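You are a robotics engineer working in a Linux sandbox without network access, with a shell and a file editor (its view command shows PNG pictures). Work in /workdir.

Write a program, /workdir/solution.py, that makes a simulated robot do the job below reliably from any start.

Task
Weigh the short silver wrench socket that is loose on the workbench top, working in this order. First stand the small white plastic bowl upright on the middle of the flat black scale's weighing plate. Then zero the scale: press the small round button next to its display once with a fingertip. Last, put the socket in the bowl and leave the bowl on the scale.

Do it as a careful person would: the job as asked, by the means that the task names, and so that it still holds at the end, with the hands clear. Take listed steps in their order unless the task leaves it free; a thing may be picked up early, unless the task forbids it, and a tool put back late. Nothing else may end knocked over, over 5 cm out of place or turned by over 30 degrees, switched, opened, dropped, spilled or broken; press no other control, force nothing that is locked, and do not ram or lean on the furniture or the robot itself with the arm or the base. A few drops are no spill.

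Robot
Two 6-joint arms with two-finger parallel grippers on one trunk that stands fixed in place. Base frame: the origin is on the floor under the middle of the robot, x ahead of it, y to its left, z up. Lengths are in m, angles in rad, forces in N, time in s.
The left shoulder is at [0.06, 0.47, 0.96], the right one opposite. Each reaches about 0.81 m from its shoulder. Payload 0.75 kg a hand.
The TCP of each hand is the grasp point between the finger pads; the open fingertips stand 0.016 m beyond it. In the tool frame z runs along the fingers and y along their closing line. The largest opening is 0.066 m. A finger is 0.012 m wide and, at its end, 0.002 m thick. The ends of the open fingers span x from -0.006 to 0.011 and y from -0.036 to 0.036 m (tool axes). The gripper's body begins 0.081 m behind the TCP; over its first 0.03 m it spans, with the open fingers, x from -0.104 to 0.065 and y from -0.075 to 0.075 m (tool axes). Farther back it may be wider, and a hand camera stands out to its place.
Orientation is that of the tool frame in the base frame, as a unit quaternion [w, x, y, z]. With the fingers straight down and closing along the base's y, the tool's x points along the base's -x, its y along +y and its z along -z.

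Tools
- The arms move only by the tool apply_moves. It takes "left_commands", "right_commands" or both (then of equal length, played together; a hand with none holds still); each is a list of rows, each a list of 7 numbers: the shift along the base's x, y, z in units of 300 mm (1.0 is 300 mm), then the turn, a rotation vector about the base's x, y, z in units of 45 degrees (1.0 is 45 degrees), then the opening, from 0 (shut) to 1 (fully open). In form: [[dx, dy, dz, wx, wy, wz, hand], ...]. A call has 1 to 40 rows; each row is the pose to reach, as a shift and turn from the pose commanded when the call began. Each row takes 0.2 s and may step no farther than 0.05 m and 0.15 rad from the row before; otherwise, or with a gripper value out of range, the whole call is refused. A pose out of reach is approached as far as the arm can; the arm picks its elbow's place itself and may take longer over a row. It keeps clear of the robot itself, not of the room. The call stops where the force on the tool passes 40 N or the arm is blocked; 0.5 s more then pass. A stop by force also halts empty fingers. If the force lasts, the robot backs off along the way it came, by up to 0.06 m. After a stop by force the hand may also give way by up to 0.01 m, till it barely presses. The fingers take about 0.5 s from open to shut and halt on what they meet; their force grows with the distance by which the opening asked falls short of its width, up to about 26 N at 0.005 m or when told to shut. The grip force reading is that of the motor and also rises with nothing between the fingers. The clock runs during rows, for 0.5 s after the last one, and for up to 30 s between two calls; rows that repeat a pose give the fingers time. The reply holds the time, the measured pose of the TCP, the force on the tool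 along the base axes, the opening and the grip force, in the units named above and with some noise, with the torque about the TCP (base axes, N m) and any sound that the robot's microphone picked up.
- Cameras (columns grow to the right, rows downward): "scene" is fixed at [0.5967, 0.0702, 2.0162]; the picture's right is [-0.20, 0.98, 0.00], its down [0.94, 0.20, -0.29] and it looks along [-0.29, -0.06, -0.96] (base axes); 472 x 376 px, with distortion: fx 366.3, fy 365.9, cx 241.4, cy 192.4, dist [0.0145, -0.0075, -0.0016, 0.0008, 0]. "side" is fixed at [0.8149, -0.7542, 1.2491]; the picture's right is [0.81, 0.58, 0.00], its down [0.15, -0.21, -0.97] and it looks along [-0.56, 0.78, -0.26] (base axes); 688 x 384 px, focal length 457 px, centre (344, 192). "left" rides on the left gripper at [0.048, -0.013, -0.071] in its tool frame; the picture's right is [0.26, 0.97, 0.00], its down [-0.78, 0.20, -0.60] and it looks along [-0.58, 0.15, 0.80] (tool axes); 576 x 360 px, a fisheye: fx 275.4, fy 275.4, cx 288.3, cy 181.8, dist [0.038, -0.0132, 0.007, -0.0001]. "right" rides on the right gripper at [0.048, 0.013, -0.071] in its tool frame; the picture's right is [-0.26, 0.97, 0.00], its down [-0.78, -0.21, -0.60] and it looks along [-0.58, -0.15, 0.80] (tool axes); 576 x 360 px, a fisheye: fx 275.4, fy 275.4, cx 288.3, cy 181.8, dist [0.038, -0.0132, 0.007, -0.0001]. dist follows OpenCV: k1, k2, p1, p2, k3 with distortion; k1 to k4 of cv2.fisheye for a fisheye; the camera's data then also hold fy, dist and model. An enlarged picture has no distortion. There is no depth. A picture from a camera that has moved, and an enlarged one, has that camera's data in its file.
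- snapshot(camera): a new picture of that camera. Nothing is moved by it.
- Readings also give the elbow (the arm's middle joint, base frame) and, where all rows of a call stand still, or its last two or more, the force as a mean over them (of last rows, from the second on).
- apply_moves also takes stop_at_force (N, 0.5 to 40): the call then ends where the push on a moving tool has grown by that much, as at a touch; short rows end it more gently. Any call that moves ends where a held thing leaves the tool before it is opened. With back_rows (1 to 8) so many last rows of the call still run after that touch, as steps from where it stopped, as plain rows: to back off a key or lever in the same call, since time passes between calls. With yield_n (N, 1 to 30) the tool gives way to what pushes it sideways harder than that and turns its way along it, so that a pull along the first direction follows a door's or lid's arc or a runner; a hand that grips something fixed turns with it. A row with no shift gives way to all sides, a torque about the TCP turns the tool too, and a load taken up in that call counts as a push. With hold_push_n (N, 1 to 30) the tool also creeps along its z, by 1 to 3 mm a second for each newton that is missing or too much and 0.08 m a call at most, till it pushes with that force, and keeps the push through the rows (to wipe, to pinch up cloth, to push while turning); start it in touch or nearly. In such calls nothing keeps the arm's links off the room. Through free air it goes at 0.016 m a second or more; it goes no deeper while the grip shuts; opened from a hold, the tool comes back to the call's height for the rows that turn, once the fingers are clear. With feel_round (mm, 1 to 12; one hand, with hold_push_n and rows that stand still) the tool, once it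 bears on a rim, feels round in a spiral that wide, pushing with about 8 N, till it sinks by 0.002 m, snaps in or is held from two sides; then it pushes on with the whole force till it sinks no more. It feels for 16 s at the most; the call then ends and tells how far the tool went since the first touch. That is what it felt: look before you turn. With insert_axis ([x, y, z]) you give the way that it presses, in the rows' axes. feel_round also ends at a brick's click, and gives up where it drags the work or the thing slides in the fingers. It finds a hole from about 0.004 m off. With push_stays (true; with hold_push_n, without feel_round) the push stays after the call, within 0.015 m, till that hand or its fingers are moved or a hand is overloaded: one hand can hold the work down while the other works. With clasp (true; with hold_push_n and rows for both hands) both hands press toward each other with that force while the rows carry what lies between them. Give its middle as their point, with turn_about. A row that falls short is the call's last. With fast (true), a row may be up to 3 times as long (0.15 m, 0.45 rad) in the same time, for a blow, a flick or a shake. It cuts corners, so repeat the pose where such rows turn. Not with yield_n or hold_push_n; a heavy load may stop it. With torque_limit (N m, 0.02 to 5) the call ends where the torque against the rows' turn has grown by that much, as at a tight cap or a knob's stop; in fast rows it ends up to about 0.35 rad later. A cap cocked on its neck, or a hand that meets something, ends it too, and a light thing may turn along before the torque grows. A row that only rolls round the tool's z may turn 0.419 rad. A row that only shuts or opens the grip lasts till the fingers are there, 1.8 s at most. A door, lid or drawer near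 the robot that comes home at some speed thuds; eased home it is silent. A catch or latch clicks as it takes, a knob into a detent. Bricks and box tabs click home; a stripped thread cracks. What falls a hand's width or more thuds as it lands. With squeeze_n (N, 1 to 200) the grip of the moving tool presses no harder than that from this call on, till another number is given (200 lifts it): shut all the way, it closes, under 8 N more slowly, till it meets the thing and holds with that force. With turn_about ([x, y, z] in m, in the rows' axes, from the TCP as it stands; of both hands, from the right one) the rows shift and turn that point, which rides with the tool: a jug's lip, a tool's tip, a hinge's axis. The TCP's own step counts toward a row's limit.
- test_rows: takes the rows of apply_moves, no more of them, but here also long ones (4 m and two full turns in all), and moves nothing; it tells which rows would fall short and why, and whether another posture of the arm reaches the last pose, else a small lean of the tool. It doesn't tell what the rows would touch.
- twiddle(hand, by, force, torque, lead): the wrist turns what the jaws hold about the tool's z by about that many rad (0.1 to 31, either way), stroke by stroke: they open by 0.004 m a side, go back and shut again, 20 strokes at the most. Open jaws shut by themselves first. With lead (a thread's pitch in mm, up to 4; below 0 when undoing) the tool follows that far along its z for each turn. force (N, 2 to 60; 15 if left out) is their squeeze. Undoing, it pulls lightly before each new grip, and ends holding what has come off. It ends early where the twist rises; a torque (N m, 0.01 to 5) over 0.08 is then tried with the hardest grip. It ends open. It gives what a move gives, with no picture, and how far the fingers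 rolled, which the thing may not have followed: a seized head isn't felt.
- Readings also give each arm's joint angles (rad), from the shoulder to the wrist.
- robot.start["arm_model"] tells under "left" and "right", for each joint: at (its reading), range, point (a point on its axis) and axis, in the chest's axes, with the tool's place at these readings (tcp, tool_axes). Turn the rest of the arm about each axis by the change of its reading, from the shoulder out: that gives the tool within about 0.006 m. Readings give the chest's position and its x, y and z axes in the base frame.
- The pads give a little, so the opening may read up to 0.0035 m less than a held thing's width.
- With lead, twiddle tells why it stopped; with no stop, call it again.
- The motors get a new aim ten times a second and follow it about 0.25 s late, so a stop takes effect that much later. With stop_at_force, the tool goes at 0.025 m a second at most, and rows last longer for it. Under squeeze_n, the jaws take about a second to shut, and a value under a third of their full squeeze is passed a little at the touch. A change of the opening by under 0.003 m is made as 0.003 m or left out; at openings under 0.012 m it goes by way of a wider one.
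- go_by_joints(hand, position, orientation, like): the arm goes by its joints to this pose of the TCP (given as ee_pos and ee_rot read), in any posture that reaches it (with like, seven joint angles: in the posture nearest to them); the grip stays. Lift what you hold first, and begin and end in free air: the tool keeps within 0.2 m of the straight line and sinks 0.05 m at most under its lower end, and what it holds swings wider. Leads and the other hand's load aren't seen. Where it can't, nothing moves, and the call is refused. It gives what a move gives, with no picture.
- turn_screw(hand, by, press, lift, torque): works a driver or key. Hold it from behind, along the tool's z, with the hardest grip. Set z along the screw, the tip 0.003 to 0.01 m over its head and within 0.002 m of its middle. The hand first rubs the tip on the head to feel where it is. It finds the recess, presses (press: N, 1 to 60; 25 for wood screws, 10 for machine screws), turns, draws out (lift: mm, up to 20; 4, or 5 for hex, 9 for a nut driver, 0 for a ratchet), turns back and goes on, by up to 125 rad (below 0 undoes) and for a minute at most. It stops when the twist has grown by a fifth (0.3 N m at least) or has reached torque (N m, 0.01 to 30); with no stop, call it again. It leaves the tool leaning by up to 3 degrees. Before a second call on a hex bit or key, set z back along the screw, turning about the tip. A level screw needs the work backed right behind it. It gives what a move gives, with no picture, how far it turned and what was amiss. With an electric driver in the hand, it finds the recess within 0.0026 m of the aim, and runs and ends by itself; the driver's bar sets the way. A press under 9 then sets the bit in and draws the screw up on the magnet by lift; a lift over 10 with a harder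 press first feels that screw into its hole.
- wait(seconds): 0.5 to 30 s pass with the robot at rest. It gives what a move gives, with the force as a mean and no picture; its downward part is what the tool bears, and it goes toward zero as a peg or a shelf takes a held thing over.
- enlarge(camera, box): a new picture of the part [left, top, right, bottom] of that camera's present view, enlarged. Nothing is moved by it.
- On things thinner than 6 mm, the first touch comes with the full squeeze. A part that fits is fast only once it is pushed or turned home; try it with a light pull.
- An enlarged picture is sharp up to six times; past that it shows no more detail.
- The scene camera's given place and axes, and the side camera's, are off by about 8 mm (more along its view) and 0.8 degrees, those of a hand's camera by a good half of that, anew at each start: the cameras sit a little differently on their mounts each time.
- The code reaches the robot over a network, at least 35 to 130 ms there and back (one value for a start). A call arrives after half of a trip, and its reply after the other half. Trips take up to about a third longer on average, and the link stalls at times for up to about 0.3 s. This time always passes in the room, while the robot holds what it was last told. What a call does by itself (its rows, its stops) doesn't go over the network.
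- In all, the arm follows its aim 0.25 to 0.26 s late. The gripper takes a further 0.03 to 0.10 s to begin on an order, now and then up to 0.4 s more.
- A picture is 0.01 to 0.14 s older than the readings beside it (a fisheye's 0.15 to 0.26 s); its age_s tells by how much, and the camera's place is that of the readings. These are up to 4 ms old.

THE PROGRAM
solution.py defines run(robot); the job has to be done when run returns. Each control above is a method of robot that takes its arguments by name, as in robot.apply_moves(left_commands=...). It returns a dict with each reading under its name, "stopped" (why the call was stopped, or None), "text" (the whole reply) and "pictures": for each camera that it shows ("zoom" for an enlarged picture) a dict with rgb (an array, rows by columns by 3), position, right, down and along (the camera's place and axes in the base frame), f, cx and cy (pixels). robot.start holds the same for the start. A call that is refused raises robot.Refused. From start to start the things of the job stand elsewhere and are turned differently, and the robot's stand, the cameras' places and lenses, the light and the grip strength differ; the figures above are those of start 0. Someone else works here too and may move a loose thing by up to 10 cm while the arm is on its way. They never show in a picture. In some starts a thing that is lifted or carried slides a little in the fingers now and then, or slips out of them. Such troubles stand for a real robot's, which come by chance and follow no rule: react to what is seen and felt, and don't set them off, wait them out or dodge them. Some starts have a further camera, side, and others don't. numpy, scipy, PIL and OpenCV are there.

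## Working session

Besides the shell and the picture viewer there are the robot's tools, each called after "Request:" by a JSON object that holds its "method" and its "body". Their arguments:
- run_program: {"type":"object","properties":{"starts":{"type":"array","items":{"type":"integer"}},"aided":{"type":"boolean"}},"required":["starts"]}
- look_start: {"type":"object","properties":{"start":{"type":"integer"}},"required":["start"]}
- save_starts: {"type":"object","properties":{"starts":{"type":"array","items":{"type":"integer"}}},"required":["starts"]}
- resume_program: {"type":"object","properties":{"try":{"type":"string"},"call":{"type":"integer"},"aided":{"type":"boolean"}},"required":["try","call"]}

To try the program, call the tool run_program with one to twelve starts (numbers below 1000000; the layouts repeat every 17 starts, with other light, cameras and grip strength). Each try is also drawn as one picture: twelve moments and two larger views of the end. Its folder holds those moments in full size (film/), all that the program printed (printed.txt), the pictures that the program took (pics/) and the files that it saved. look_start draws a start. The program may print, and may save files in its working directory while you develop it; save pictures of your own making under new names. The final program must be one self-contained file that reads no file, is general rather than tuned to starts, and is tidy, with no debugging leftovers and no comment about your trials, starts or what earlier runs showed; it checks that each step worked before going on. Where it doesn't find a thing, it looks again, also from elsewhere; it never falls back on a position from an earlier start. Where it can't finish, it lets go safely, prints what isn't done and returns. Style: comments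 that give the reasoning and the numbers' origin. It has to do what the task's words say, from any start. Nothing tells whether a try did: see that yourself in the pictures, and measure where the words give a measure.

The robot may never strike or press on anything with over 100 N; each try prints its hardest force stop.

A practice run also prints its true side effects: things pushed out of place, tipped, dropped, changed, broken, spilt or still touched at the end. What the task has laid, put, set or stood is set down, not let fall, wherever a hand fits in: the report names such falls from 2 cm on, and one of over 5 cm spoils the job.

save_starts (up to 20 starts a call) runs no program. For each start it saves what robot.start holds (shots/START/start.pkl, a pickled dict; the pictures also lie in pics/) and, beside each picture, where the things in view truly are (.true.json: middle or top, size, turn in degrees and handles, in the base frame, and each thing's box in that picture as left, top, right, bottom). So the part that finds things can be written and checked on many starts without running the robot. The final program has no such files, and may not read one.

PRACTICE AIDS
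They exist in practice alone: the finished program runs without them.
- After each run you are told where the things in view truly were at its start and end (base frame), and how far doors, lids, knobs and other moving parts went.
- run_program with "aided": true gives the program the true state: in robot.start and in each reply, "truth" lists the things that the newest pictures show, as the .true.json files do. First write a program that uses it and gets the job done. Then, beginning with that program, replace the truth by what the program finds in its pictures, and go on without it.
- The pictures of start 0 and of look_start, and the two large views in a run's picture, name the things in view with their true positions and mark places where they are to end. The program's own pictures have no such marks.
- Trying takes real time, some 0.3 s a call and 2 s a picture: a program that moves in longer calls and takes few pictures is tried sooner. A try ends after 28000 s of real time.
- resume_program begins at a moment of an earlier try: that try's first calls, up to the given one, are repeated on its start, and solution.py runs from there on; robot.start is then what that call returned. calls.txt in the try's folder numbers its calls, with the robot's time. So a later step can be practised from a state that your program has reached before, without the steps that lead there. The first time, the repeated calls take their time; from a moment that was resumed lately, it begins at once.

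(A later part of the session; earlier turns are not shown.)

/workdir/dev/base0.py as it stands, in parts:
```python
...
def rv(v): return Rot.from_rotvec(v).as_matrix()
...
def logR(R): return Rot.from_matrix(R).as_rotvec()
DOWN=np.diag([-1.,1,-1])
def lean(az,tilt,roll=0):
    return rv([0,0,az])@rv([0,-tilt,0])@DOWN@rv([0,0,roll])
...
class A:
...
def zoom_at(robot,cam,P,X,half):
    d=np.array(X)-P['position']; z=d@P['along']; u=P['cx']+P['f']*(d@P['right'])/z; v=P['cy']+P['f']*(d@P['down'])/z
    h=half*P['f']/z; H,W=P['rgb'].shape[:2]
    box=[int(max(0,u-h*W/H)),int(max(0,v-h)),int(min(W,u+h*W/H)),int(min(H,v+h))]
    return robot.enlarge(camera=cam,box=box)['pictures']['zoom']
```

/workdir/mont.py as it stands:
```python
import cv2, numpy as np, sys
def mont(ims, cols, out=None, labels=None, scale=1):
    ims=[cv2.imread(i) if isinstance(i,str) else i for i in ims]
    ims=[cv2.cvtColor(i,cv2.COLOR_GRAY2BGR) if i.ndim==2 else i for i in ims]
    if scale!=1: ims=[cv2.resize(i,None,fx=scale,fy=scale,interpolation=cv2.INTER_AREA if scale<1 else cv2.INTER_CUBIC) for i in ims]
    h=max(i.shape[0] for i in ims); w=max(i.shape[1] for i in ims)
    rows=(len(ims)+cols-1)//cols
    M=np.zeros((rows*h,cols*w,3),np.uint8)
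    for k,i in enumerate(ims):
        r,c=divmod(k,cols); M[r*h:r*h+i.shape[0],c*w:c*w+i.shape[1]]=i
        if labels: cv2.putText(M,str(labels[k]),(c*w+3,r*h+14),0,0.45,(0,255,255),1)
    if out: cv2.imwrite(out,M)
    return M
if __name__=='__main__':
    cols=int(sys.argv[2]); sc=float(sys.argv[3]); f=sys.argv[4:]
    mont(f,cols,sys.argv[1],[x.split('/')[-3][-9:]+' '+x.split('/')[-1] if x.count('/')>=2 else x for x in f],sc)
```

View /workdir/m.png

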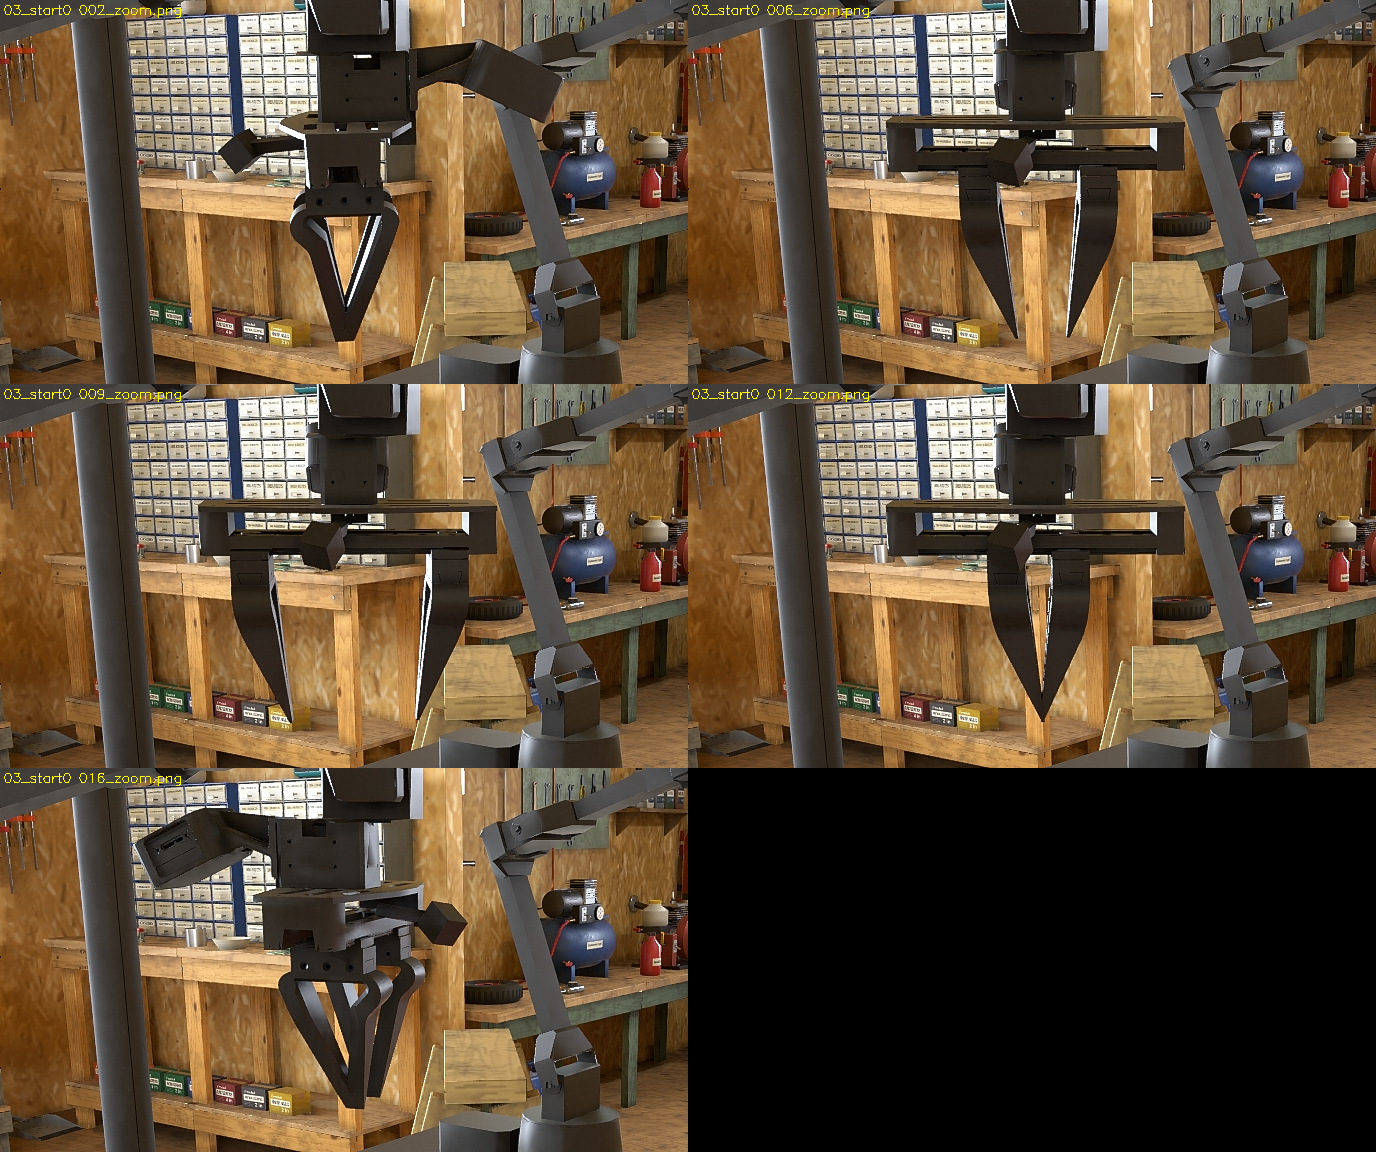

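```bash
cd /workdir/dev && cat >> base0.py <<'E'
L1,L2,LT=0.3059,0.3000,0.1997
R0=np.array([[0,0,1.],[0,1,0],[-1,0,0]])
def SH(side): return np.array([0.06,0.47 if side=='left' else -0.47,0.96])
def ik(side,p,R):
    w=p-LT*R[:,2]-SH(side); psi=np.arctan2(w[1],w[0]); d=np.linalg.norm(w); el=np.arctan2(w[2],np.hypot(w[0],w[1]))
    a=np.arccos(np.clip((L1**2+d*d-L2**2)/(2*L1*d),-1,1)); b=np.arccos(np.clip((L2**2+d*d-L1**2)/(2*L2*d),-1,1))
    e1=el+a; bend=a+b
    M=(rv([0,0,psi])@rv([0,-(e1-bend),0])).T@R@R0.T
    return np.array([psi,e1,bend,np.arctan2(M[1,0],-M[2,0]),np.arccos(np.clip(M[0,0],-1,1)),np.arctan2(M[0,1],M[0,2])])
def fk(side,q):
    Z=rv([0,0,q[0]]); F=Z@rv([0,-(q[1]-q[2]),0])
    R=F@rv([q[3],0,0])@rv([0,q[4],0])@rv([q[5],0,0])@R0
    return SH(side)+L1*(Z@rv([0,-q[1],0]))[:,0]+L2*F[:,0]+LT*R[:,2],R
E
cat > e2.py <<'E'
def run(robot):
    rng=np.random.default_rng(0); log=[]
    for side in ('right','left'):
        a=A(robot,side); sg=1 if side=='right' else -1
        def go(p,R,**k):
            r=a.go(p,R,**k); log.append((side,a.cp.copy(),a.cR.copy(),a.p.copy(),a.R.copy(),r[side+'_joint angles'],r[side+'_contact_force'],r[side+'_moment'],r['clock']))
        p0,Q0=a.cp.copy(),a.cR.copy()
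        for D,t,az in ((0.45,0,0.5),(0.6,25,0.5),(0.68,45,0.6)):
            az*=sg; p=SH(side)+D*np.array([np.cos(az),np.sin(az),0]); p[2]=1.06 if D<0.5 else 1.10
            if D>0.5: p=SH(side)+(D-0.03)*np.array([np.cos(az*1.7),np.sin(az*1.7),0]); p[2]=1.07; az*=1.7
            R=lean(az,np.radians(t)); go(p,R); go(p,R); q=ik(side,p,R)
            for k in range(14):
                qq=q+rng.choice([-1,1],6)*np.array([0.02,0.03,0.05,0.05,0.05,0.05])*rng.uniform(0.1,1,6)
                go(*fk(side,qq),hold=int(k%2)*2)
        go(p0+[0,0,0.0],Q0); go(p0,Q0)
        go(SH(side)+[0.24,0,0.2],DOWN)
    pickle.dump(log,open('log.pkl','wb'))
E
cat base0.py e2.py > ../solution.py
```

```text
(no output)
```

Request:
{"method": "run_program", "body": {"starts": [0,2]}}

```text
start 0: the program ran to its end; ended at 115 s after 102 calls; force stops 0; side effects: none; picture: runs/004_start0/film.png
truly, at the start (base frame, m): plastic bowl middle [0.417, 0.069, 0.938], turned -72.0 degrees; parts scale pan top [0.488, -0.11, 0.918], turned -90.0 degrees; parts scale tare button middle [0.384, -0.165, 0.919], slid to -0.0 (shut 0.0, open 0.002); socket middle [0.533, -0.36, 0.92], turned 90.0 degrees; parts scale middle [0.47, -0.11, 0.909], turned -90.0 degrees; woodworking vise jaw middle [0.275, -0.37, 0.835], slid to 0.0 (shut -0.12, open 0.044); green mat middle [0.515, -0.41, 0.904], turned -90.0 degrees; ball-peen hammer middle [0.568, 0.425, 0.913], turned -6.0 degrees
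truly, at the end (base frame, m): plastic bowl middle [0.417, 0.069, 0.938], turned -72.0 degrees; parts scale pan top [0.488, -0.11, 0.918], turned -90.0 degrees; parts scale tare button middle [0.384, -0.165, 0.919], slid to -0.0 (shut 0.0, open 0.002); socket middle [0.533, -0.36, 0.92], turned 90.0 degrees; green mat middle [0.515, -0.41, 0.904], turned -90.0 degrees; pliers jaw middle [0.473, -0.623, 0.908], turned to 0.0 degrees (shut 0.0, open 28.0); woodworking vise jaw middle [0.275, -0.37, 0.835], slid to 0.0 (shut -0.12, open 0.044); combination pliers middle [0.475, -0.643, 0.908], turned -8.0 degrees; woodworking vise handle middle [0.222, -0.374, 0.741], turned to 0.0 degrees (shut 0.0, open 360.0); ball-peen hammer middle [0.568, 0.425, 0.913], turned -6.0 degrees
truly, parts that move: parts scale tare button slides from 0 (shut) to 2 (open) mm: -0 at the start, -0 to -0 on the way, -0 at the end; woodworking vise jaw slides from -120 (shut) to 44 (open) mm: 0 at the start, 0 to 0 on the way, 0 at the end; pliers jaw turns from 0 (shut) to 28 (open) degrees: 0 at the start, 0 to 0 on the way, 0 at the end; woodworking vise handle turns from 0 (shut) to 360 (open) degrees: 0 at the start, 0 to 0 on the way, 0 at the end; right top bench drawer slides from 0 (shut) to 451 (open) mm: 0 at the start, 0 to 0 on the way, 0 at the end
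 [-13.4, 14.5, -8.0] w 0.0659 0.0 []
left t 92.4 cmd [0.4489 0.035  1.0839] err mm [ -3.2   0.3 -12.1] deg [1.  1.  0.1] F [-12.1, 11.7, -7.9] w 0.0659 0.1 []
left t 93.9 cmd [ 0.4002 -0.0839  1.07  ] err mm [-1.9  4.5 -5.1] deg [0.5 0.5 0.1] F [-3.4, 9.1, 0.8] w 0.0659 0.0 []
left t 94.7 cmd [ 0.4002 -0.0839  1.07  ] err mm [-2.2  4.  -6.2] deg [0.5 0.5 0.1] F [-4.8, 10.9, -0.7] w 0.0659 0.1 []
left t 95.4 cmd [ 0.401  -0.0835  1.0508] err mm [-0.6  2.1 -2.5] deg [ 0.1 -0.1 -0.2] F [3.1, -2.5, 7.2] w 0.0659 0.0 []
left t 96.6 cmd [ 0.38   -0.0809  1.055 ] err mm [  0.2  -0.8 -19.2] deg [1.3 0.3 0. ] F [4.6, -8.0, 0.3] w 0.0659 0.1 []
left t 97.3 cmd [ 0.3971 -0.0791  1.0422] err mm [-3.1  2.1 -7.3] deg [ 0.3  0.3 -0.1] F [-14.4, 21.6, -6.5] w 0.0659 0.1 []
left t 98.7 cmd [ 0.3875 -0.0953  1.083 ] err mm [ -0.6   0.9 -22. ] deg [1.7 1.1 0.1] F [-0.7, 1.8, -3.0] w 0.0659 0.1 []
left t 99.4 cmd [ 0.3911 -0.0952  1.0616] err mm [-2.4  0.6 -1.8] deg [-0.2 -0.   0.1] F [-0.3, -0.9, 6.2] w 0.0659 0.0 []
left t 100.6 cmd [ 0.3952 -0.0862  1.0576] err mm [-0.6  0.3 -4.3] deg [ 0.  -0.3 -0.3] F [2.5, -3.6, 5.3] w 0.0659 0.0 []
left t 101.3 cmd [ 0.409  -0.0799  1.0423] err mm [-3.1  0.4  0. ] deg [ 0.3 -0.  -0.1] F [1.8, -4.1, 6.4] w 0.0659 0.0 []
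left t 102.5 cmd [ 0.3939 -0.0861  1.064 ] err mm [  0.9  -1.4 -27.2] deg [ 2.2  1.2 -0.1] F [12.1, -17.4, 3.8] w 0.0659 0.0 []
left t 103.2 cmd [ 0.3992 -0.084   1.0867] err mm [ -0.4  -2.6 -35.2] deg [ 2.9  1.2 -0.3] F [-0.2, -0.3, -7.7] w 0.0659 0.1 []
left t 104.6 cmd [ 0.3909 -0.0778  1.0304] err mm [ 0.8 -0.5 -0.2] deg [-0.6  0.2  0.2] F [-0.4, 2.1, 2.8] w 0.0659 0.0 []
left t 105.3 cmd [ 0.3981 -0.0785  1.0465] err mm [ -1.9  -0.7 -14.5] deg [ 1.5  0.5 -0.3] F [1.2, -2.8, 2.6] w 0.0659 0.2 []
left t 106.7 cmd [ 0.4189 -0.0884  1.0871] err mm [ -2.   -0.3 -16.2] deg [ 1.3  0.7 -0.1] F [-9.3, 15.0, -6.1] w 0.0659 0.1 []
left t 107.8 cmd [ 0.406  -0.0762  1.0561] err mm [  0.4  -0.4 -10. ] deg [ 0.5 -0.1  0. ] F [-0.7, 1.4, 0.1] w 0.0659 0.1 []
left t 109.0 cmd [ 0.4051 -0.0871  1.0702] err mm [ -0.5   2.  -13.3] deg [1.  0.7 0.1] F [-10.0, 17.4, -6.6] w 0.0659 0.1 []
left t 113.5 cmd [0.3004 0.47   1.1586] err mm [ 0.7 -1.8 -4.1] deg [-0.3  0.8 -0.2] F [0.5, -1.2, -9.0] w 0.0659 0.1 []
left t 114.3 cmd [0.3004 0.47   1.1586] err mm [ 0.1 -0.1 -3.1] deg [-0.1  0.8 -0. ] F [1.1, 0.6, -5.6] w 0.0659 0.2 []
left t 115.1 cmd [0.3  0.47 1.16] err mm [ 0.6  0.7 -4.4] deg [ 0.1  1.  -0.1] F [3.6, 1.8, -1.6] w 0.0659 0.0 []

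start 2: the program ran to its end; ended at 117 s after 102 calls; force stops 0; side effects: none; picture: runs/004_start2/film.png
truly, at the start (base frame, m): plastic bowl middle [0.464, 0.12, 0.938], turned -99.0 degrees; parts scale pan top [0.488, -0.06, 0.918], turned -90.0 degrees; parts scale tare button middle [0.384, -0.115, 0.919], slid to -0.0 (shut 0.0, open 0.002); socket middle [0.551, -0.286, 0.92], turned 62.0 degrees; parts scale middle [0.47, -0.06, 0.909], turned -90.0 degrees; woodworking vise jaw middle [0.275, -0.32, 0.835], slid to 0.0 (shut -0.12, open 0.044); green mat middle [0.515, -0.36, 0.904], turned -90.0 degrees; ball-peen hammer middle [0.568, 0.475, 0.913], turned -6.0 degrees
truly, at the end (base frame, m): plastic bowl middle [0.518, 0.15, 0.938], turned -98.0 degrees; parts scale pan top [0.488, -0.06, 0.918], turned -90.0 degrees; parts scale tare button middle [0.384, -0.115, 0.919], slid to -0.0 (shut 0.0, open 0.002); socket middle [0.551, -0.286, 0.92], turned 62.0 degrees; pliers jaw middle [0.473, -0.573, 0.908], turned to 0.0 degrees (shut 0.0, open 28.0); combination pliers middle [0.475, -0.593, 0.908], turned -8.0 degrees; green mat middle [0.515, -0.36, 0.904], turned -90.0 degrees; woodworking vise jaw middle [0.275, -0.32, 0.835], slid to 0.0 (shut -0.12, open 0.044); ball-peen hammer middle [0.568, 0.475, 0.913], turned -6.0 degrees
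truly, parts that move: parts scale tare button slides from 0 (shut) to 2 (open) mm: -0 at the start, -0 to -0 on the way, -0 at the end; woodworking vise jaw slides from -120 (shut) to 44 (open) mm: 0 at the start, 0 to 0 on the way, 0 at the end; pliers jaw turns from 0 (shut) to 28 (open) degrees: 0 at the start, 0 to 0 on the way, 0 at the end; woodworking vise handle turns from 0 (shut) to 360 (open) degrees: 0 at the start, 0 to 0 on the way, 0 at the end; right top bench drawer slides from 0 (shut) to 451 (open) mm: 0 at the start, 0 to 0 on the way, 0 at the end
  0. ] F [-13.7, 16.2, -8.7] w 0.066 0.1 []
left t 93.8 cmd [0.4489 0.035  1.0839] err mm [-2.1  0.6 -9.7] deg [ 0.9  0.9 -0.1] F [-10.9, 12.2, -8.1] w 0.066 0.1 []
left t 95.4 cmd [ 0.4002 -0.0839  1.07  ] err mm [-2.5  2.3 -7.8] deg [ 0.9  0.6 -0.1] F [-12.0, 19.1, -4.9] w 0.066 0.1 []
left t 96.2 cmd [ 0.4002 -0.0839  1.07  ] err mm [-1.9  1.6 -7.7] deg [ 0.8  0.5 -0. ] F [-10.6, 19.6, -5.6] w 0.066 0.1 []
left t 97.1 cmd [ 0.401  -0.0835  1.0508] err mm [-1.5  1.1 -2.7] deg [-0.2 -0.  -0.1] F [1.2, 0.0, 5.1] w 0.066 0.0 []
left t 98.3 cmd [ 0.38   -0.0809  1.055 ] err mm [  0.6   0.1 -16.8] deg [ 1.2  0.5 -0. ] F [1.1, -1.3, -1.6] w 0.066 0.0 []
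left t 99.0 cmd [ 0.3971 -0.0791  1.0422] err mm [-3.9  2.4 -7.9] deg [ 0.6  0.3 -0.1] F [-11.8, 18.0, -4.9] w 0.066 0.1 []
left t 100.4 cmd [ 0.3875 -0.0953  1.083 ] err mm [ -0.6  -0.1 -18.3] deg [ 1.3  0.8 -0.3] F [-6.6, 11.8, -7.4] w 0.066 0.0 []
left t 101.2 cmd [ 0.3911 -0.0952  1.0616] err mm [-3.1 -0.4 -1.1] deg [-0.1 -0.3 -0.2] F [0.7, -3.0, 7.0] w 0.066 0.0 []
left t 102.4 cmd [ 0.3952 -0.0862  1.0576] err mm [-1.  -1.4 -7.5] deg [-0.1  0.1 -0.2] F [3.7, -5.6, 5.0] w 0.066 0.1 []
left t 103.2 cmd [ 0.409  -0.0799  1.0423] err mm [-2.8 -0.1 -2.9] deg [ 0.3  0.2 -0. ] F [1.7, -4.5, 5.9] w 0.066 0.0 []
left t 104.4 cmd [ 0.3939 -0.0861  1.064 ] err mm [  1.3  -2.3 -27.7] deg [ 2.2  1.4 -0. ] F [10.4, -17.2, 3.3] w 0.066 0.0 []
left t 105.1 cmd [ 0.3992 -0.084   1.0867] err mm [ -0.1  -3.5 -34.7] deg [ 3.   1.1 -0.2] F [0.2, -1.5, -8.1] w 0.066 0.1 []
left t 106.5 cmd [ 0.3909 -0.0778  1.0304] err mm [-1.2 -1.  -0.6] deg [-0.5  0.3  0.1] F [0.8, -0.9, 4.9] w 0.066 0.0 []
left t 107.3 cmd [ 0.3981 -0.0785  1.0465] err mm [ -2.7  -1.9 -13.4] deg [ 0.8  0.4 -0.3] F [7.4, -9.6, 5.4] w 0.066 0.1 []
left t 108.6 cmd [ 0.4189 -0.0884  1.0871] err mm [ -2.9  -0.8 -12. ] deg [ 0.8  0.8 -0.1] F [-11.4, 16.7, -6.0] w 0.066 0.0 []
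left t 109.7 cmd [ 0.406  -0.0762  1.0561] err mm [-0.2 -1.3 -1.3] deg [-0.2 -0.3 -0.2] F [1.2, -1.7, 4.6] w 0.066 0.0 []
left t 110.9 cmd [ 0.4051 -0.0871  1.0702] err mm [-1.5  1.1 -7.8] deg [0.7 0.4 0. ] F [-8.1, 14.9, -4.3] w 0.066 0.1 []
left t 115.6 cmd [0.3006 0.4705 1.1603] err mm [ 1.  -1.6 -4.3] deg [-0.1  0.6  0.1] F [-1.8, -1.7, -8.8] w 0.066 0.0 []
left t 116.4 cmd [0.3006 0.4705 1.1603] err mm [ 0.5 -0.8 -3.2] deg [-0.1  0.7  0.1] F [-2.1, -0.8, -7.8] w 0.066 0.0 []
left t 117.2 cmd [0.3  0.47 1.16] err mm [ 1.1 -0.3 -2.8] deg [0.  0.9 0.2] F [-0.2, -1.6, -4.6] w 0.066 0.0 []
```

```bash
cd /workdir/dev && cat > an2.py <<'E'
from base0 import *
import matplotlib
E
python3 -c "import matplotlib" ; cat > an2.py <<'E'
from base0 import *
np.set_printoptions(linewidth=200,suppress=True)
log=pickle.load(open('../runs/004_start0/log.pkl','rb'))
pc=None;pm=None
for k,(side,cp,cR,p,R,j,F,M,t) in enumerate(log[:52]):
    qc=ik(side,cp,cR); qm=ik(side,p,R)
    j=np.array(j)[[0,1,3,4,5,6]]
    if pc is not None: print(k,'dc',((qc-pc)*1e3).round().astype(int),'dm',((qm-pm)*1e3).round().astype(int),'e',((qm-qc)*1e3).round().astype(int), (np.array([qm[0]-j[0],qm[1]+j[1],qm[2]-j[2],qm[3]-j[3],qm[4]-j[4],qm[5]-j[5]])).round(3) if k%8==1 else '')
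    pc,pm=qc,qm
E
python3 an2.py
```

```text
1 dc [0 0 0 0 0 0] dm [ 0 -2 -2 -1 -3 -1] e [-2 15 24  4  1  1] [ 0.001  1.377 -0.194 -0.001 -0.002  0.001]
2 dc [  2  25  46 -32 -38 -29] dm [ -1  -1  18 -22 -26 -32] e [ -5 -11  -4  14  12  -1] 
3 dc [ 15 -21 -84  45  82   0] dm [ 11   0 -54  39  61  -5] e [-10  10  26   8  -9  -6] 
4 dc [-22 -25   4 -46 -66 -21] dm [-20 -22  -6 -36 -55 -25] e [ -8  13  16  18   3 -11] 
5 dc [19 35 23 70 51 69] dm [16 -2  6 61 53 67] e [-11 -24  -1   8   5 -13] 
6 dc [-23 -32  31  -6 -49   4] dm [-16   2  41  -2 -54   7] e [ -4  10   9  12   0 -10] 
7 dc [  5  44 -60 -48  65 -15] dm [  1   3 -65 -45  69  -7] e [ -8 -31   4  14   4  -2] 
8 dc [ 20 -35  48  -7 -31 -17] dm [ 16   0  43  -6 -27 -17] e [-11   4  -1  15   8  -3] 
9 dc [-11  38  14  13  19  56] dm [-5  8 15  7 10 43] e [ -6 -26   0   9  -2 -15] [ 0.001  1.375 -0.194 -0.001 -0.     0.   ]
10 dc [-15 -48 -71  57 -59 -86] dm [-14 -17 -66  57 -44 -75] e [-5  5  5  9 13 -5] 
11 dc [ 0 -3 13 -1 16 77] dm [ 0 -2  8  0 -4 74] e [-5  7  0 10 -7 -8] 
12 dc [ 27  52  85 -35  59 -83] dm [ 21  12  78 -28  66 -78] e [-11 -33  -7  17   0  -3] 
13 dc [-34  -2 -65 -41 -74  -2] dm [-29   3 -55 -38 -62  -6] e [ -6 -29   3  19  12  -7] 
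14 dc [ 19 -50  23  68  -3  94] dm [ 17  -5  31  51 -18  92] e [-8 16 11  2 -3 -9] 
15 dc [-11   8 -54  -9  45 -63] dm [ -8  -2 -43   1  46 -55] e [-5  7 22 12 -2 -1] 
16 dc [ 358 -136 -159  -30 -396   16] dm [ 351 -133 -164  -19 -385    9] e [-12   9  17  24   8  -8] 
17 dc [0 0 0 0 0 0] dm [ 2 -1 -2 -6 -3 -1] e [-10   8  15  18   5  -9] [-0.     1.374 -0.195  0.001 -0.001  0.   ]
18 dc [ -7  19 -30 -41 -30 -18] dm [  1   1 -46 -40 -21 -16] e [ -3 -10   0  19  14  -7] 
19 dc [-12 -32   0  73  73  30] dm [-12 -20  -1  67  58  26] e [ -2   1  -1  13  -1 -11] 
20 dc [ 36  -1 -12 -26 -22 -20] dm [ 29   0  -1 -20 -19 -15] e [-9  2 10 19  2 -6] 
21 dc [-36  21  86 -13   1  33] dm [-29   2  80 -16  -5  27] e [ -2 -16   4  16  -4 -11] 
22 dc [ 11 -17 -88  52   6  -4] dm [  8  -1 -72  47   6   1] e [-6 -1 20 10 -4 -7] 
23 dc [ 25  35  79 -93 -75 -59] dm [ 24   0  59 -85 -68 -59] e [ -7 -36   0  18   2  -6] 
24 dc [ -4  -3 -23  25  93   8] dm [ 1  1  0 18 76  2] e [ -2 -32  22  11 -14 -12] 
25 dc [ -3 -17  37  -8 -41  70] dm [  0   1  19  -5 -26  69] e [  1 -14   4  13   1 -13] [ 0.     1.375 -0.194 -0.001 -0.002  0.003]
26 dc [ -6  16 -35  62  27 -88] dm [ -5  -1 -27  54  26 -71] e [  1 -31  13   5  -1   4] 
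27 dc [-11 -35  -6 -69 -23  71] dm [-11   1   0 -62 -28  60] e [ 1  5 19 12 -5 -7] 
28 dc [ 21  41 -19  29  -1  21] dm [ 17  -1 -18  20   2  23] e [ -3 -37  19   3  -3  -5] 
29 dc [ -2 -16  48 -17 -36 -85] dm [  0   3  40  -5 -39 -84] e [ -1 -18  12  15  -6  -4] 
30 dc [-31 -28 -86  39 -20  -1] dm [-30  -4 -82  36  -9  -8] e [ -1   6  17  12   6 -11] 
31 dc [ 30 -11  57  29  26  61] dm [24 -9 49 30 12 55] e [ -8   8   9  12  -8 -16] 
32 dc [ 156  -60  -20  -43 -402  -20] dm [ 159  -55    8  -38 -399  -15] e [ -5  13  37  17  -5 -12] 
33 dc [0 0 0 0 0 0] dm [ 0 -3 -5  3 -3 -2] e [ -5  11  32  20  -8 -14] [ 0.001  1.374 -0.198 -0.001  0.001  0.002]
34 dc [ 10  27  -9  37 -41 -41] dm [ 10   1 -17  34 -28 -40] e [ -5 -15  24  17   4 -13] 
35 dc [ -1 -41  38 -27  64  36] dm [  0 -13  32 -19  48  27] e [ -3  13  18  24 -12 -22] 
36 dc [-23  39 -79  33 -47 -44] dm [-17   1 -50  23 -51 -30] e [  2 -26  46  14 -16  -8] 
37 dc [33 -9  5 -6 42 89] dm [ 24  -1 -11   0  46  74] e [ -6 -18  30  21 -12 -22] 
38 dc [-15   0  68 -61 -50 -50] dm [-10   1  52 -54 -44 -39] e [ -1 -16  14  28  -7 -11] 
39 dc [-21   3 -31  61   1  53] dm [-20   0 -20  50   0  45] e [  0 -19  25  17  -8 -20] 
40 dc [ 26 -11 -16   2  55 -11] dm [ 20   1 -12   7  48  -7] e [ -7  -7  29  21 -15 -16] 
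41 dc [ -3 -34  -8 -12 -70 -40] dm [  1 -25 -25  -7 -44 -43] e [ -4   1  11  26  11 -19] [-0.001  1.374 -0.196  0.001  0.001  0.   ]
42 dc [-20  39  11 -74  59 -19] dm [-18   1   9 -76  41 -14] e [ -2 -37  10  25  -8 -14] 
43 dc [ 30 -31  35  17  -8  65] dm [25  2 42 10 -5 60] e [ -7  -5  17  17  -5 -19] 
44 dc [-20  28  16  53  44   9] dm [-14  -1   7  49  42   4] e [ -1 -33   8  13  -6 -24] 
45 dc [ -1 -21 -68  23 -29 -31] dm [ -2   1 -41  29 -30 -24] e [ -2 -11  35  19  -7 -17] 
46 dc [ 11  16  31 -14  -7 -65] dm [  5   1   8  -8  -8 -64] e [ -8 -26  12  26  -8 -16] 
47 dc [  0 -28  40 -69 -22  28] dm [  2  -1  32 -79 -12  28] e [ -5   1   4  16   2 -16] 
48 dc [-171  587  277   38 1056  876] dm [-159  564  269   15 1043  887] e [  7 -22  -4  -7 -11  -5] 
49 dc [0 0 0 0 0 0] dm [-3  2  1  3  3 -1] e [  5 -21  -3  -4  -7  -6] [-0.     1.376 -0.194 -0.    -0.001  0.001]
50 dc [-855  338  359   -1  -29 -855] dm [-871  343  347    9  -13 -856] e [-11 -15 -14   6  10  -7] 
51 dc [-500 -664 -449    0 -215    0] dm [-488 -631 -396   -4 -238   -1] e [  1  18  39   2 -14  -8] Traceback (most recent call last):
  File "<string>", line 1, in <module>
    import matplotlib
ModuleNotFoundError: No module named 'matplotlib'
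```

```bash
cd /workdir/dev && cat > e3.py <<'E'
import builtins
def run(robot):
    global print
    print=lambda *a,**k:None
    a=A(robot,'right'); S=robot.start['pictures']['side']
    X=np.array([0.36,-0.40,1.20])
    v=X-S['position']; az=np.arctan2(v[1],v[0]); out=[]
    for roll in (-np.pi/2,-np.pi/4,0,np.pi/4,np.pi/2):
        R=lean(az-np.pi+roll,0)
        a.go(X,R,0.4,hold=3)
        for i in range(2): a.go(a.cp+X-a.p,R@a.R.T@a.cR,hold=1)
        z=zoom_at(robot,'side',S,X+[0,0,0.055],0.085); out.append((z,a.p,a.R))
    pickle.dump(out,open('views.pkl','wb'))
    R=lean(0.3,0); a.go([0.36,-0.2,1.1],R)
    r=robot.enlarge(camera='right',box=[140,20,440,320])
    a.go([0.42,0.0,1.06],lean(0.3,0.4),1,hold=2)
    r=robot.enlarge(camera='right',box=[140,20,440,320])
    r=robot.snapshot(camera='right')
    az=0.9; u=np.array([np.cos(az),np.sin(az),0])
    for bend in (0.4,0.3,0.25,0.2,0.15,0.1,0.05):
        p,R=fk('right',[az,0.25+bend/2,bend,0,1.1,0])
        r=robot.test_rows(right_commands=[[*((p-a.cp)/0.3),*(logR(R@a.cR.T)/(np.pi/4)),1]])
        builtins.print(bend,r['text'][:150])
E
cat base0.py e3.py > ../solution.py
```

```text
(no output)
```

Request:
{"method": "run_program", "body": {"starts": [0]}}

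```text
start 0: the program ran to its end; ended at 30 s after 32 calls; force stops 0; side effects: none; picture: runs/005_start0/film.png
truly, at the start (base frame, m): plastic bowl middle [0.417, 0.069, 0.938], turned -72.0 degrees; parts scale pan top [0.488, -0.11, 0.918], turned -90.0 degrees; parts scale tare button middle [0.384, -0.165, 0.919], slid to -0.0 (shut 0.0, open 0.002); socket middle [0.533, -0.36, 0.92], turned 90.0 degrees; parts scale middle [0.47, -0.11, 0.909], turned -90.0 degrees; woodworking vise jaw middle [0.275, -0.37, 0.835], slid to 0.0 (shut -0.12, open 0.044); green mat middle [0.515, -0.41, 0.904], turned -90.0 degrees; ball-peen hammer middle [0.568, 0.425, 0.913], turned -6.0 degrees
truly, at the end (base frame, m): plastic bowl middle [0.417, 0.069, 0.938], turned -72.0 degrees; parts scale pan top [0.488, -0.11, 0.918], turned -90.0 degrees; parts scale tare button middle [0.384, -0.165, 0.919], slid to -0.0 (shut 0.0, open 0.002); socket middle [0.533, -0.36, 0.92], turned 90.0 degrees; parts scale middle [0.47, -0.11, 0.909], turned -90.0 degrees; tool caddy middle [0.725, -0.124, 0.995], turned -87.0 degrees; claw hammer middle [0.591, 0.266, 0.912], turned -10.0 degrees; green mat middle [0.515, -0.41, 0.904], turned -90.0 degrees; ball-peen hammer middle [0.568, 0.425, 0.913], turned -6.0 degrees
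truly, parts that move: parts scale tare button slides from 0 (shut) to 2 (open) mm: -0 at the start, -0 to -0 on the way, -0 at the end; woodworking vise jaw slides from -120 (shut) to 44 (open) mm: 0 at the start, 0 to 0 on the way, 0 at the end; pliers jaw turns from 0 (shut) to 28 (open) degrees: 0 at the start, 0 to 0 on the way, 0 at the end; woodworking vise handle turns from 0 (shut) to 360 (open) degrees: 0 at the start, 0 to 0 on the way, 0 at the end
0.4 every row is in reach
0.3 every row is in reach
0.25 every row is in reach
0.2 every row is in reach
0.15 every row is in reach
0.1 every row is in reach
0.05 every row is in reach
```

```bash
cd /workdir/dev && cat > an3.py <<'E'
from base0 import *
import sys; sys.path.insert(0,'..')
from mont import mont
V=pickle.load(open('../runs/005_start0/views.pkl','rb'))
ims=[]
for z,p,R in V:
    im=z['rgb'][:,:,::-1]; im=(255*(im/255.)**0.6).astype(np.uint8)
    d=p-z['position']; dep=d@z['along']; u=z['cx']+z['f']*d@z['right']/dep; v=z['cy']+z['f']*d@z['down']/dep
    s=z['f']/dep; k=3000/s
    M=np.array([[k,0,380-k*u],[0,k,440-k*v]]); im=cv2.warpAffine(im,M,(760,520),flags=cv2.INTER_CUBIC)
    for g in range(-12,13,2):
        cv2.line(im,(380+30*g,505),(380+30*g,520),(0,255,0),1); cv2.putText(im,str(g*10),(370+30*g,500),0,0.35,(0,255,0))
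    for g in range(-2,15,2):
        cv2.line(im,(0,440-30*g),(12,440-30*g),(0,255,0),1); cv2.putText(im,str(g*10),(14,444-30*g),0,0.35,(0,255,0))
    cv2.drawMarker(im,(380,440),(0,0,255))
    ims.append(im)
mont([ims[0],ims[4],ims[2],ims[1]],2,'../m.png')
E
python3 an3.py; cd ..; python3 mont.py m2.png 3 0.85 $(ls runs/005_start0/pics/*zoom.png | tail -2) $(ls runs/005_start0/pics/*right.png | tail -1)
```

```text
(no output)
```

View /workdir/m.png

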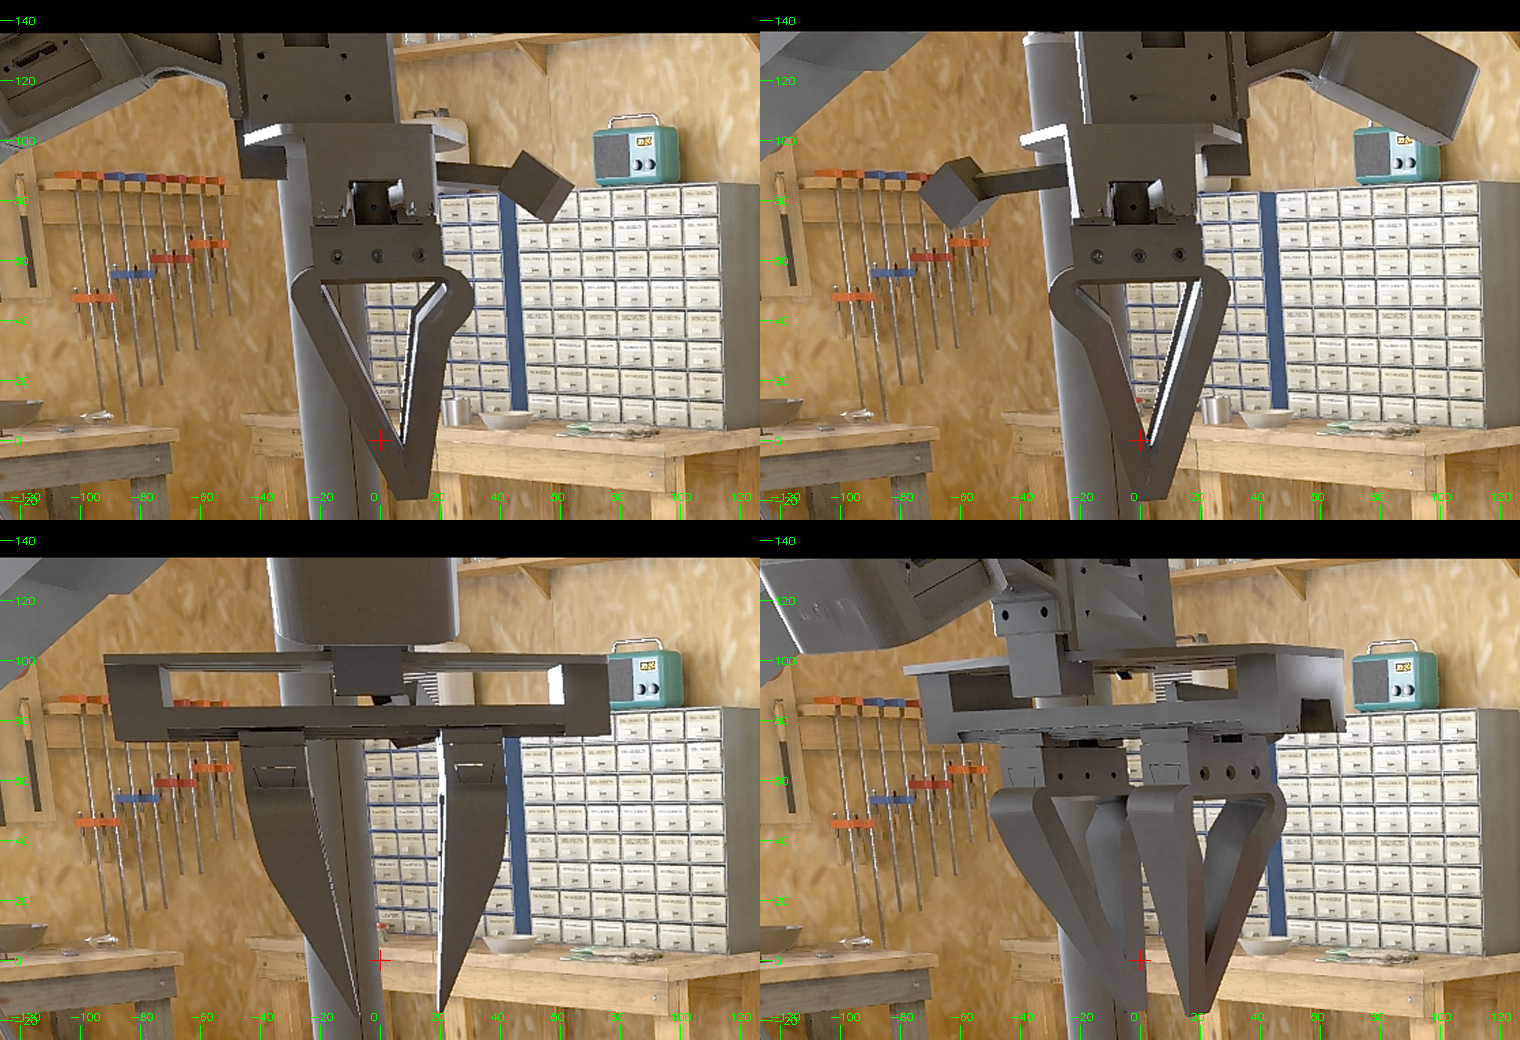

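View /workdir/m2.png

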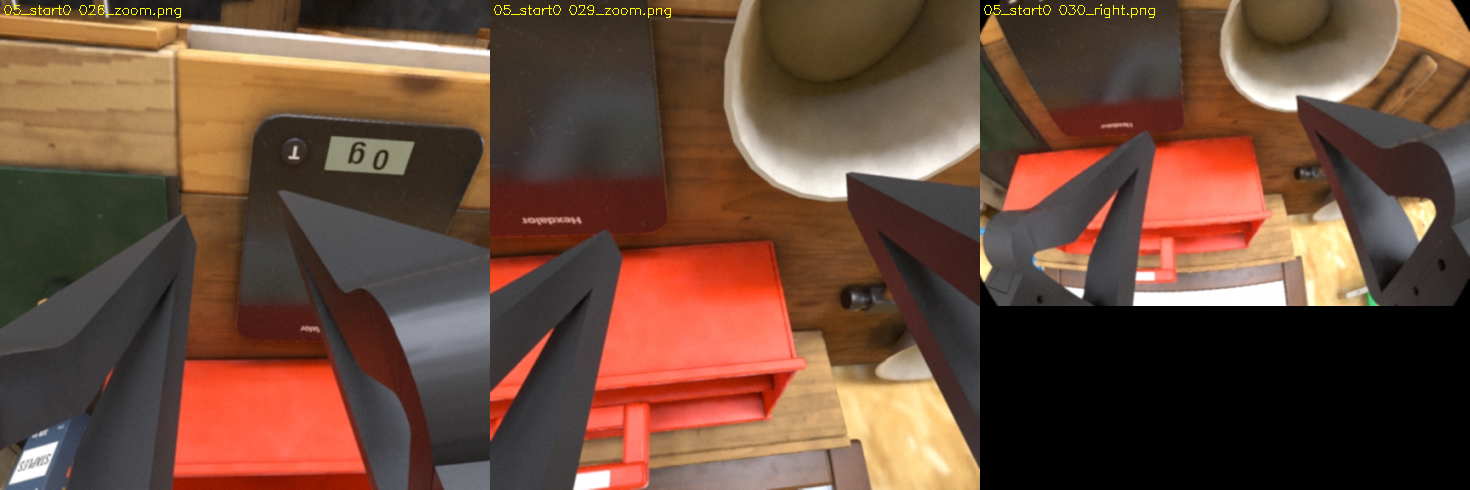

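```bash
cd /workdir/dev && cat > an4.py <<'E'
from base0 import *
def seg(a,b,n=None):
    a,b=np.array(a,float),np.array(b,float); n=int(np.linalg.norm(a-b)/0.004)+2
    return np.linspace(a,b,n)
def hand_points(width,side):
    P=[]
    prof=[(-0.016,-0.002,0.0075,0.001),(0,-0.009,0.012,0.010),(0.02,-0.017,0.017,0.020),(0.033,-0.023,0.021,0.026),(0.043,-0.027,0.030,0.029),(0.052,-0.029,0.030,0.030),(0.058,-0.021,0.021,0.030),(0.074,-0.021,0.021,0.030)]
    for s in (-1,1):
        for (b0,m0,p0,t0),(b1,m1,p1,t1) in zip(prof,prof[1:]):
            for f in (0.3,1):
                P.append(seg([m0,s*(width/2+f*t0),-b0],[m1,s*(width/2+f*t1),-b1])); P.append(seg([p0,s*(width/2+f*t0),-b0],[p1,s*(width/2+f*t1),-b1]))
    for x in (-0.019,0,0.019):
        for b in (0.074,0.102): P.append(seg([x,-0.078,-b],[x,0.078,-b]))
    for x in (-0.036,0.036): P.append(seg([x,-0.03,-0.098],[x,0.03,-0.098]))
    cy=0.013 if side=='right' else -0.013
    for d in (-0.008,0.008):
        y=cy*1.15+d
        for a,b in (((0.02,0.084),(0.046,0.081)),((0.046,0.081),(0.057,0.071)),((0.057,0.071),(0.068,0.083))): P.append(seg([a[0],y,-a[1]],[b[0],y,-b[1]]))
    for y in (-0.028,0,0.028):
        for a,b in (((-0.022,0.088),(-0.037,0.088)),((-0.037,0.118),(-0.06,0.12)),((-0.06,0.12),(-0.105,0.099)),((-0.105,0.099),(-0.115,0.122))): P.append(seg([a[0],y if a[1]>0.09 else y*0.45,-a[1]],[b[0],y if a[1]>0.09 else y*0.45,-b[1]]))
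    return np.vstack(P)
def bowl_gap(P):
    r=np.hypot(P[...,0],P[...,1]); z=P[...,2]
    a=np.array([0.042,0.0]); d=np.array([0.022,0.076]); t=np.clip(((r-a[0])*d[0]+z*d[1])/(d@d),0,1)
    return np.minimum(np.hypot(r-a[0]-t*d[0],z-t*d[1])-0.0015,z)
if __name__=='__main__':
  H=hand_points(0.033,'right'); print(len(H))
  for D in (0.56,0.6,0.63,0.65,0.668,0.685,0.705,0.72):
    res={}
    for roll in (0,30,60,90,120,150,180):
      best=None
      for tilt in range(0,62,2):
        R=lean(0,np.radians(tilt),np.radians(roll)); Q=(H-[0.0025,0,0.011])@R.T
        for s in np.arange(-0.024,0.0241,0.004):
          for fall in np.arange(0,0.05,0.002):
            if best and fall>best[0]: break
            G=np.array([s,0,0.004+0.019+fall])
            w=G+[D,0,0.918-0.96]-R@[0.0025,0,0.011+LT]
            if np.linalg.norm(w)>0.603: break
            g=bowl_gap(Q+G).min()
            if g>0.005:
                if best is None or (fall,-g)<(best[0],-best[3]): best=(round(fall,3),tilt,round(s,3),round(g,4))
                break
      res[roll]=best
    print(D,{k:tuple(map(float,v)) if v else None for k,v in res.items()})
E
time python3 an4.py
```

```text
704
0.56 {0: (0.0, 14.0, 0.016, 0.0087), 30: (0.0, 0.0, 0.0, 0.0082), 60: (0.0, 0.0, 0.0, 0.0082), 90: (0.0, 0.0, 0.0, 0.0082), 120: (0.0, 0.0, 0.0, 0.0082), 150: (0.0, 0.0, 0.0, 0.0082), 180: (0.0, 6.0, 0.008, 0.0085)}
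0.6 {0: (0.0, 14.0, 0.016, 0.0087), 30: (0.0, 12.0, 0.012, 0.0077), 60: (0.0, 16.0, 0.02, 0.0075), 90: (0.0, 16.0, 0.02, 0.0074), 120: (0.0, 16.0, 0.02, 0.0076), 150: (0.0, 12.0, 0.016, 0.0077), 180: (0.0, 12.0, 0.016, 0.0085)}
0.63 {0: (0.004, 22.0, 0.02, 0.0053), 30: (0.002, 24.0, 0.024, 0.0061), 60: (0.004, 22.0, 0.02, 0.0053), 90: (0.004, 22.0, 0.024, 0.0052), 120: (0.004, 22.0, 0.024, 0.0055), 150: (0.0, 22.0, 0.024, 0.0058), 180: (0.0, 22.0, 0.024, 0.0057)}
0.65 {0: (0.012, 28.0, 0.02, 0.005), 30: (0.016, 30.0, 0.024, 0.0054), 60: (0.016, 30.0, 0.024, 0.0052), 90: (0.022, 30.0, 0.024, 0.0051), 120: (0.018, 28.0, 0.024, 0.0054), 150: (0.018, 28.0, 0.024, 0.0055), 180: (0.014, 28.0, 0.024, 0.0055)}
0.668 {0: (0.024, 34.0, 0.02, 0.0056), 30: (0.032, 36.0, 0.024, 0.0053), 60: (0.034, 36.0, 0.024, 0.0055), 90: (0.036, 34.0, 0.02, 0.0059), 120: (0.04, 36.0, 0.024, 0.006), 150: (0.034, 34.0, 0.024, 0.0059), 180: (0.024, 34.0, 0.024, 0.0054)}
0.685 {0: (0.028, 40.0, 0.024, 0.0051), 30: (0.044, 42.0, 0.024, 0.0063), 60: (0.046, 42.0, 0.024, 0.0053), 90: (0.042, 40.0, 0.024, 0.006), 120: (0.046, 40.0, 0.024, 0.0054), 150: (0.044, 40.0, 0.024, 0.0062), 180: (0.032, 38.0, 0.02, 0.0051)}
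0.705 {0: (0.038, 38.0, -0.004, 0.0064), 30: None, 60: None, 90: None, 120: None, 150: None, 180: (0.04, 44.0, 0.02, 0.0053)}
0.72 {0: (0.042, 44.0, 0.0, 0.0065), 30: None, 60: None, 90: None, 120: None, 150: None, 180: (0.046, 50.0, 0.024, 0.006)}
real	0m4.829s
user	0m4.971s
sys	0m0.052s
```

```bash
cd /workdir/dev && cat > e4.py <<'E'
import builtins
def run(robot):
    global print
    print=lambda *a,**k:None
    T={t['name']:t for t in robot.start['truth']}
    out={'T':T}
    for side in ('left','right'):
        a=A(robot,side); a.go(SH(side)+[0.2,0,0.2],DOWN)
    S=robot.start['pictures']['scene']; D=robot.start['pictures']['side']
    c=np.array(T['parts scale']['centre'])
    out['scale']=zoom_at(robot,'scene',S,c,0.15)
    out['disp']=zoom_at(robot,'scene',S,c+[-0.08,-0.02,0.009],0.075)
    out['bowl']=zoom_at(robot,'scene',S,np.array(T['plastic bowl']['centre'])+[0,0,0.03],0.085)
    out['socket']=zoom_at(robot,'scene',S,np.array(T['socket']['centre']),0.04)
    out['bowl_s']=zoom_at(robot,'side',D,np.array(T['plastic bowl']['centre']),0.06)
    out['socket_s']=zoom_at(robot,'side',D,np.array(T['socket']['centre']),0.03)
    out['scene']=robot.snapshot(camera='scene')['pictures']['scene']; out['side']=D
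    pickle.dump(out,open('views.pkl','wb'))
E
cat base0.py e4.py > ../solution.py
```

```text
(no output)
```

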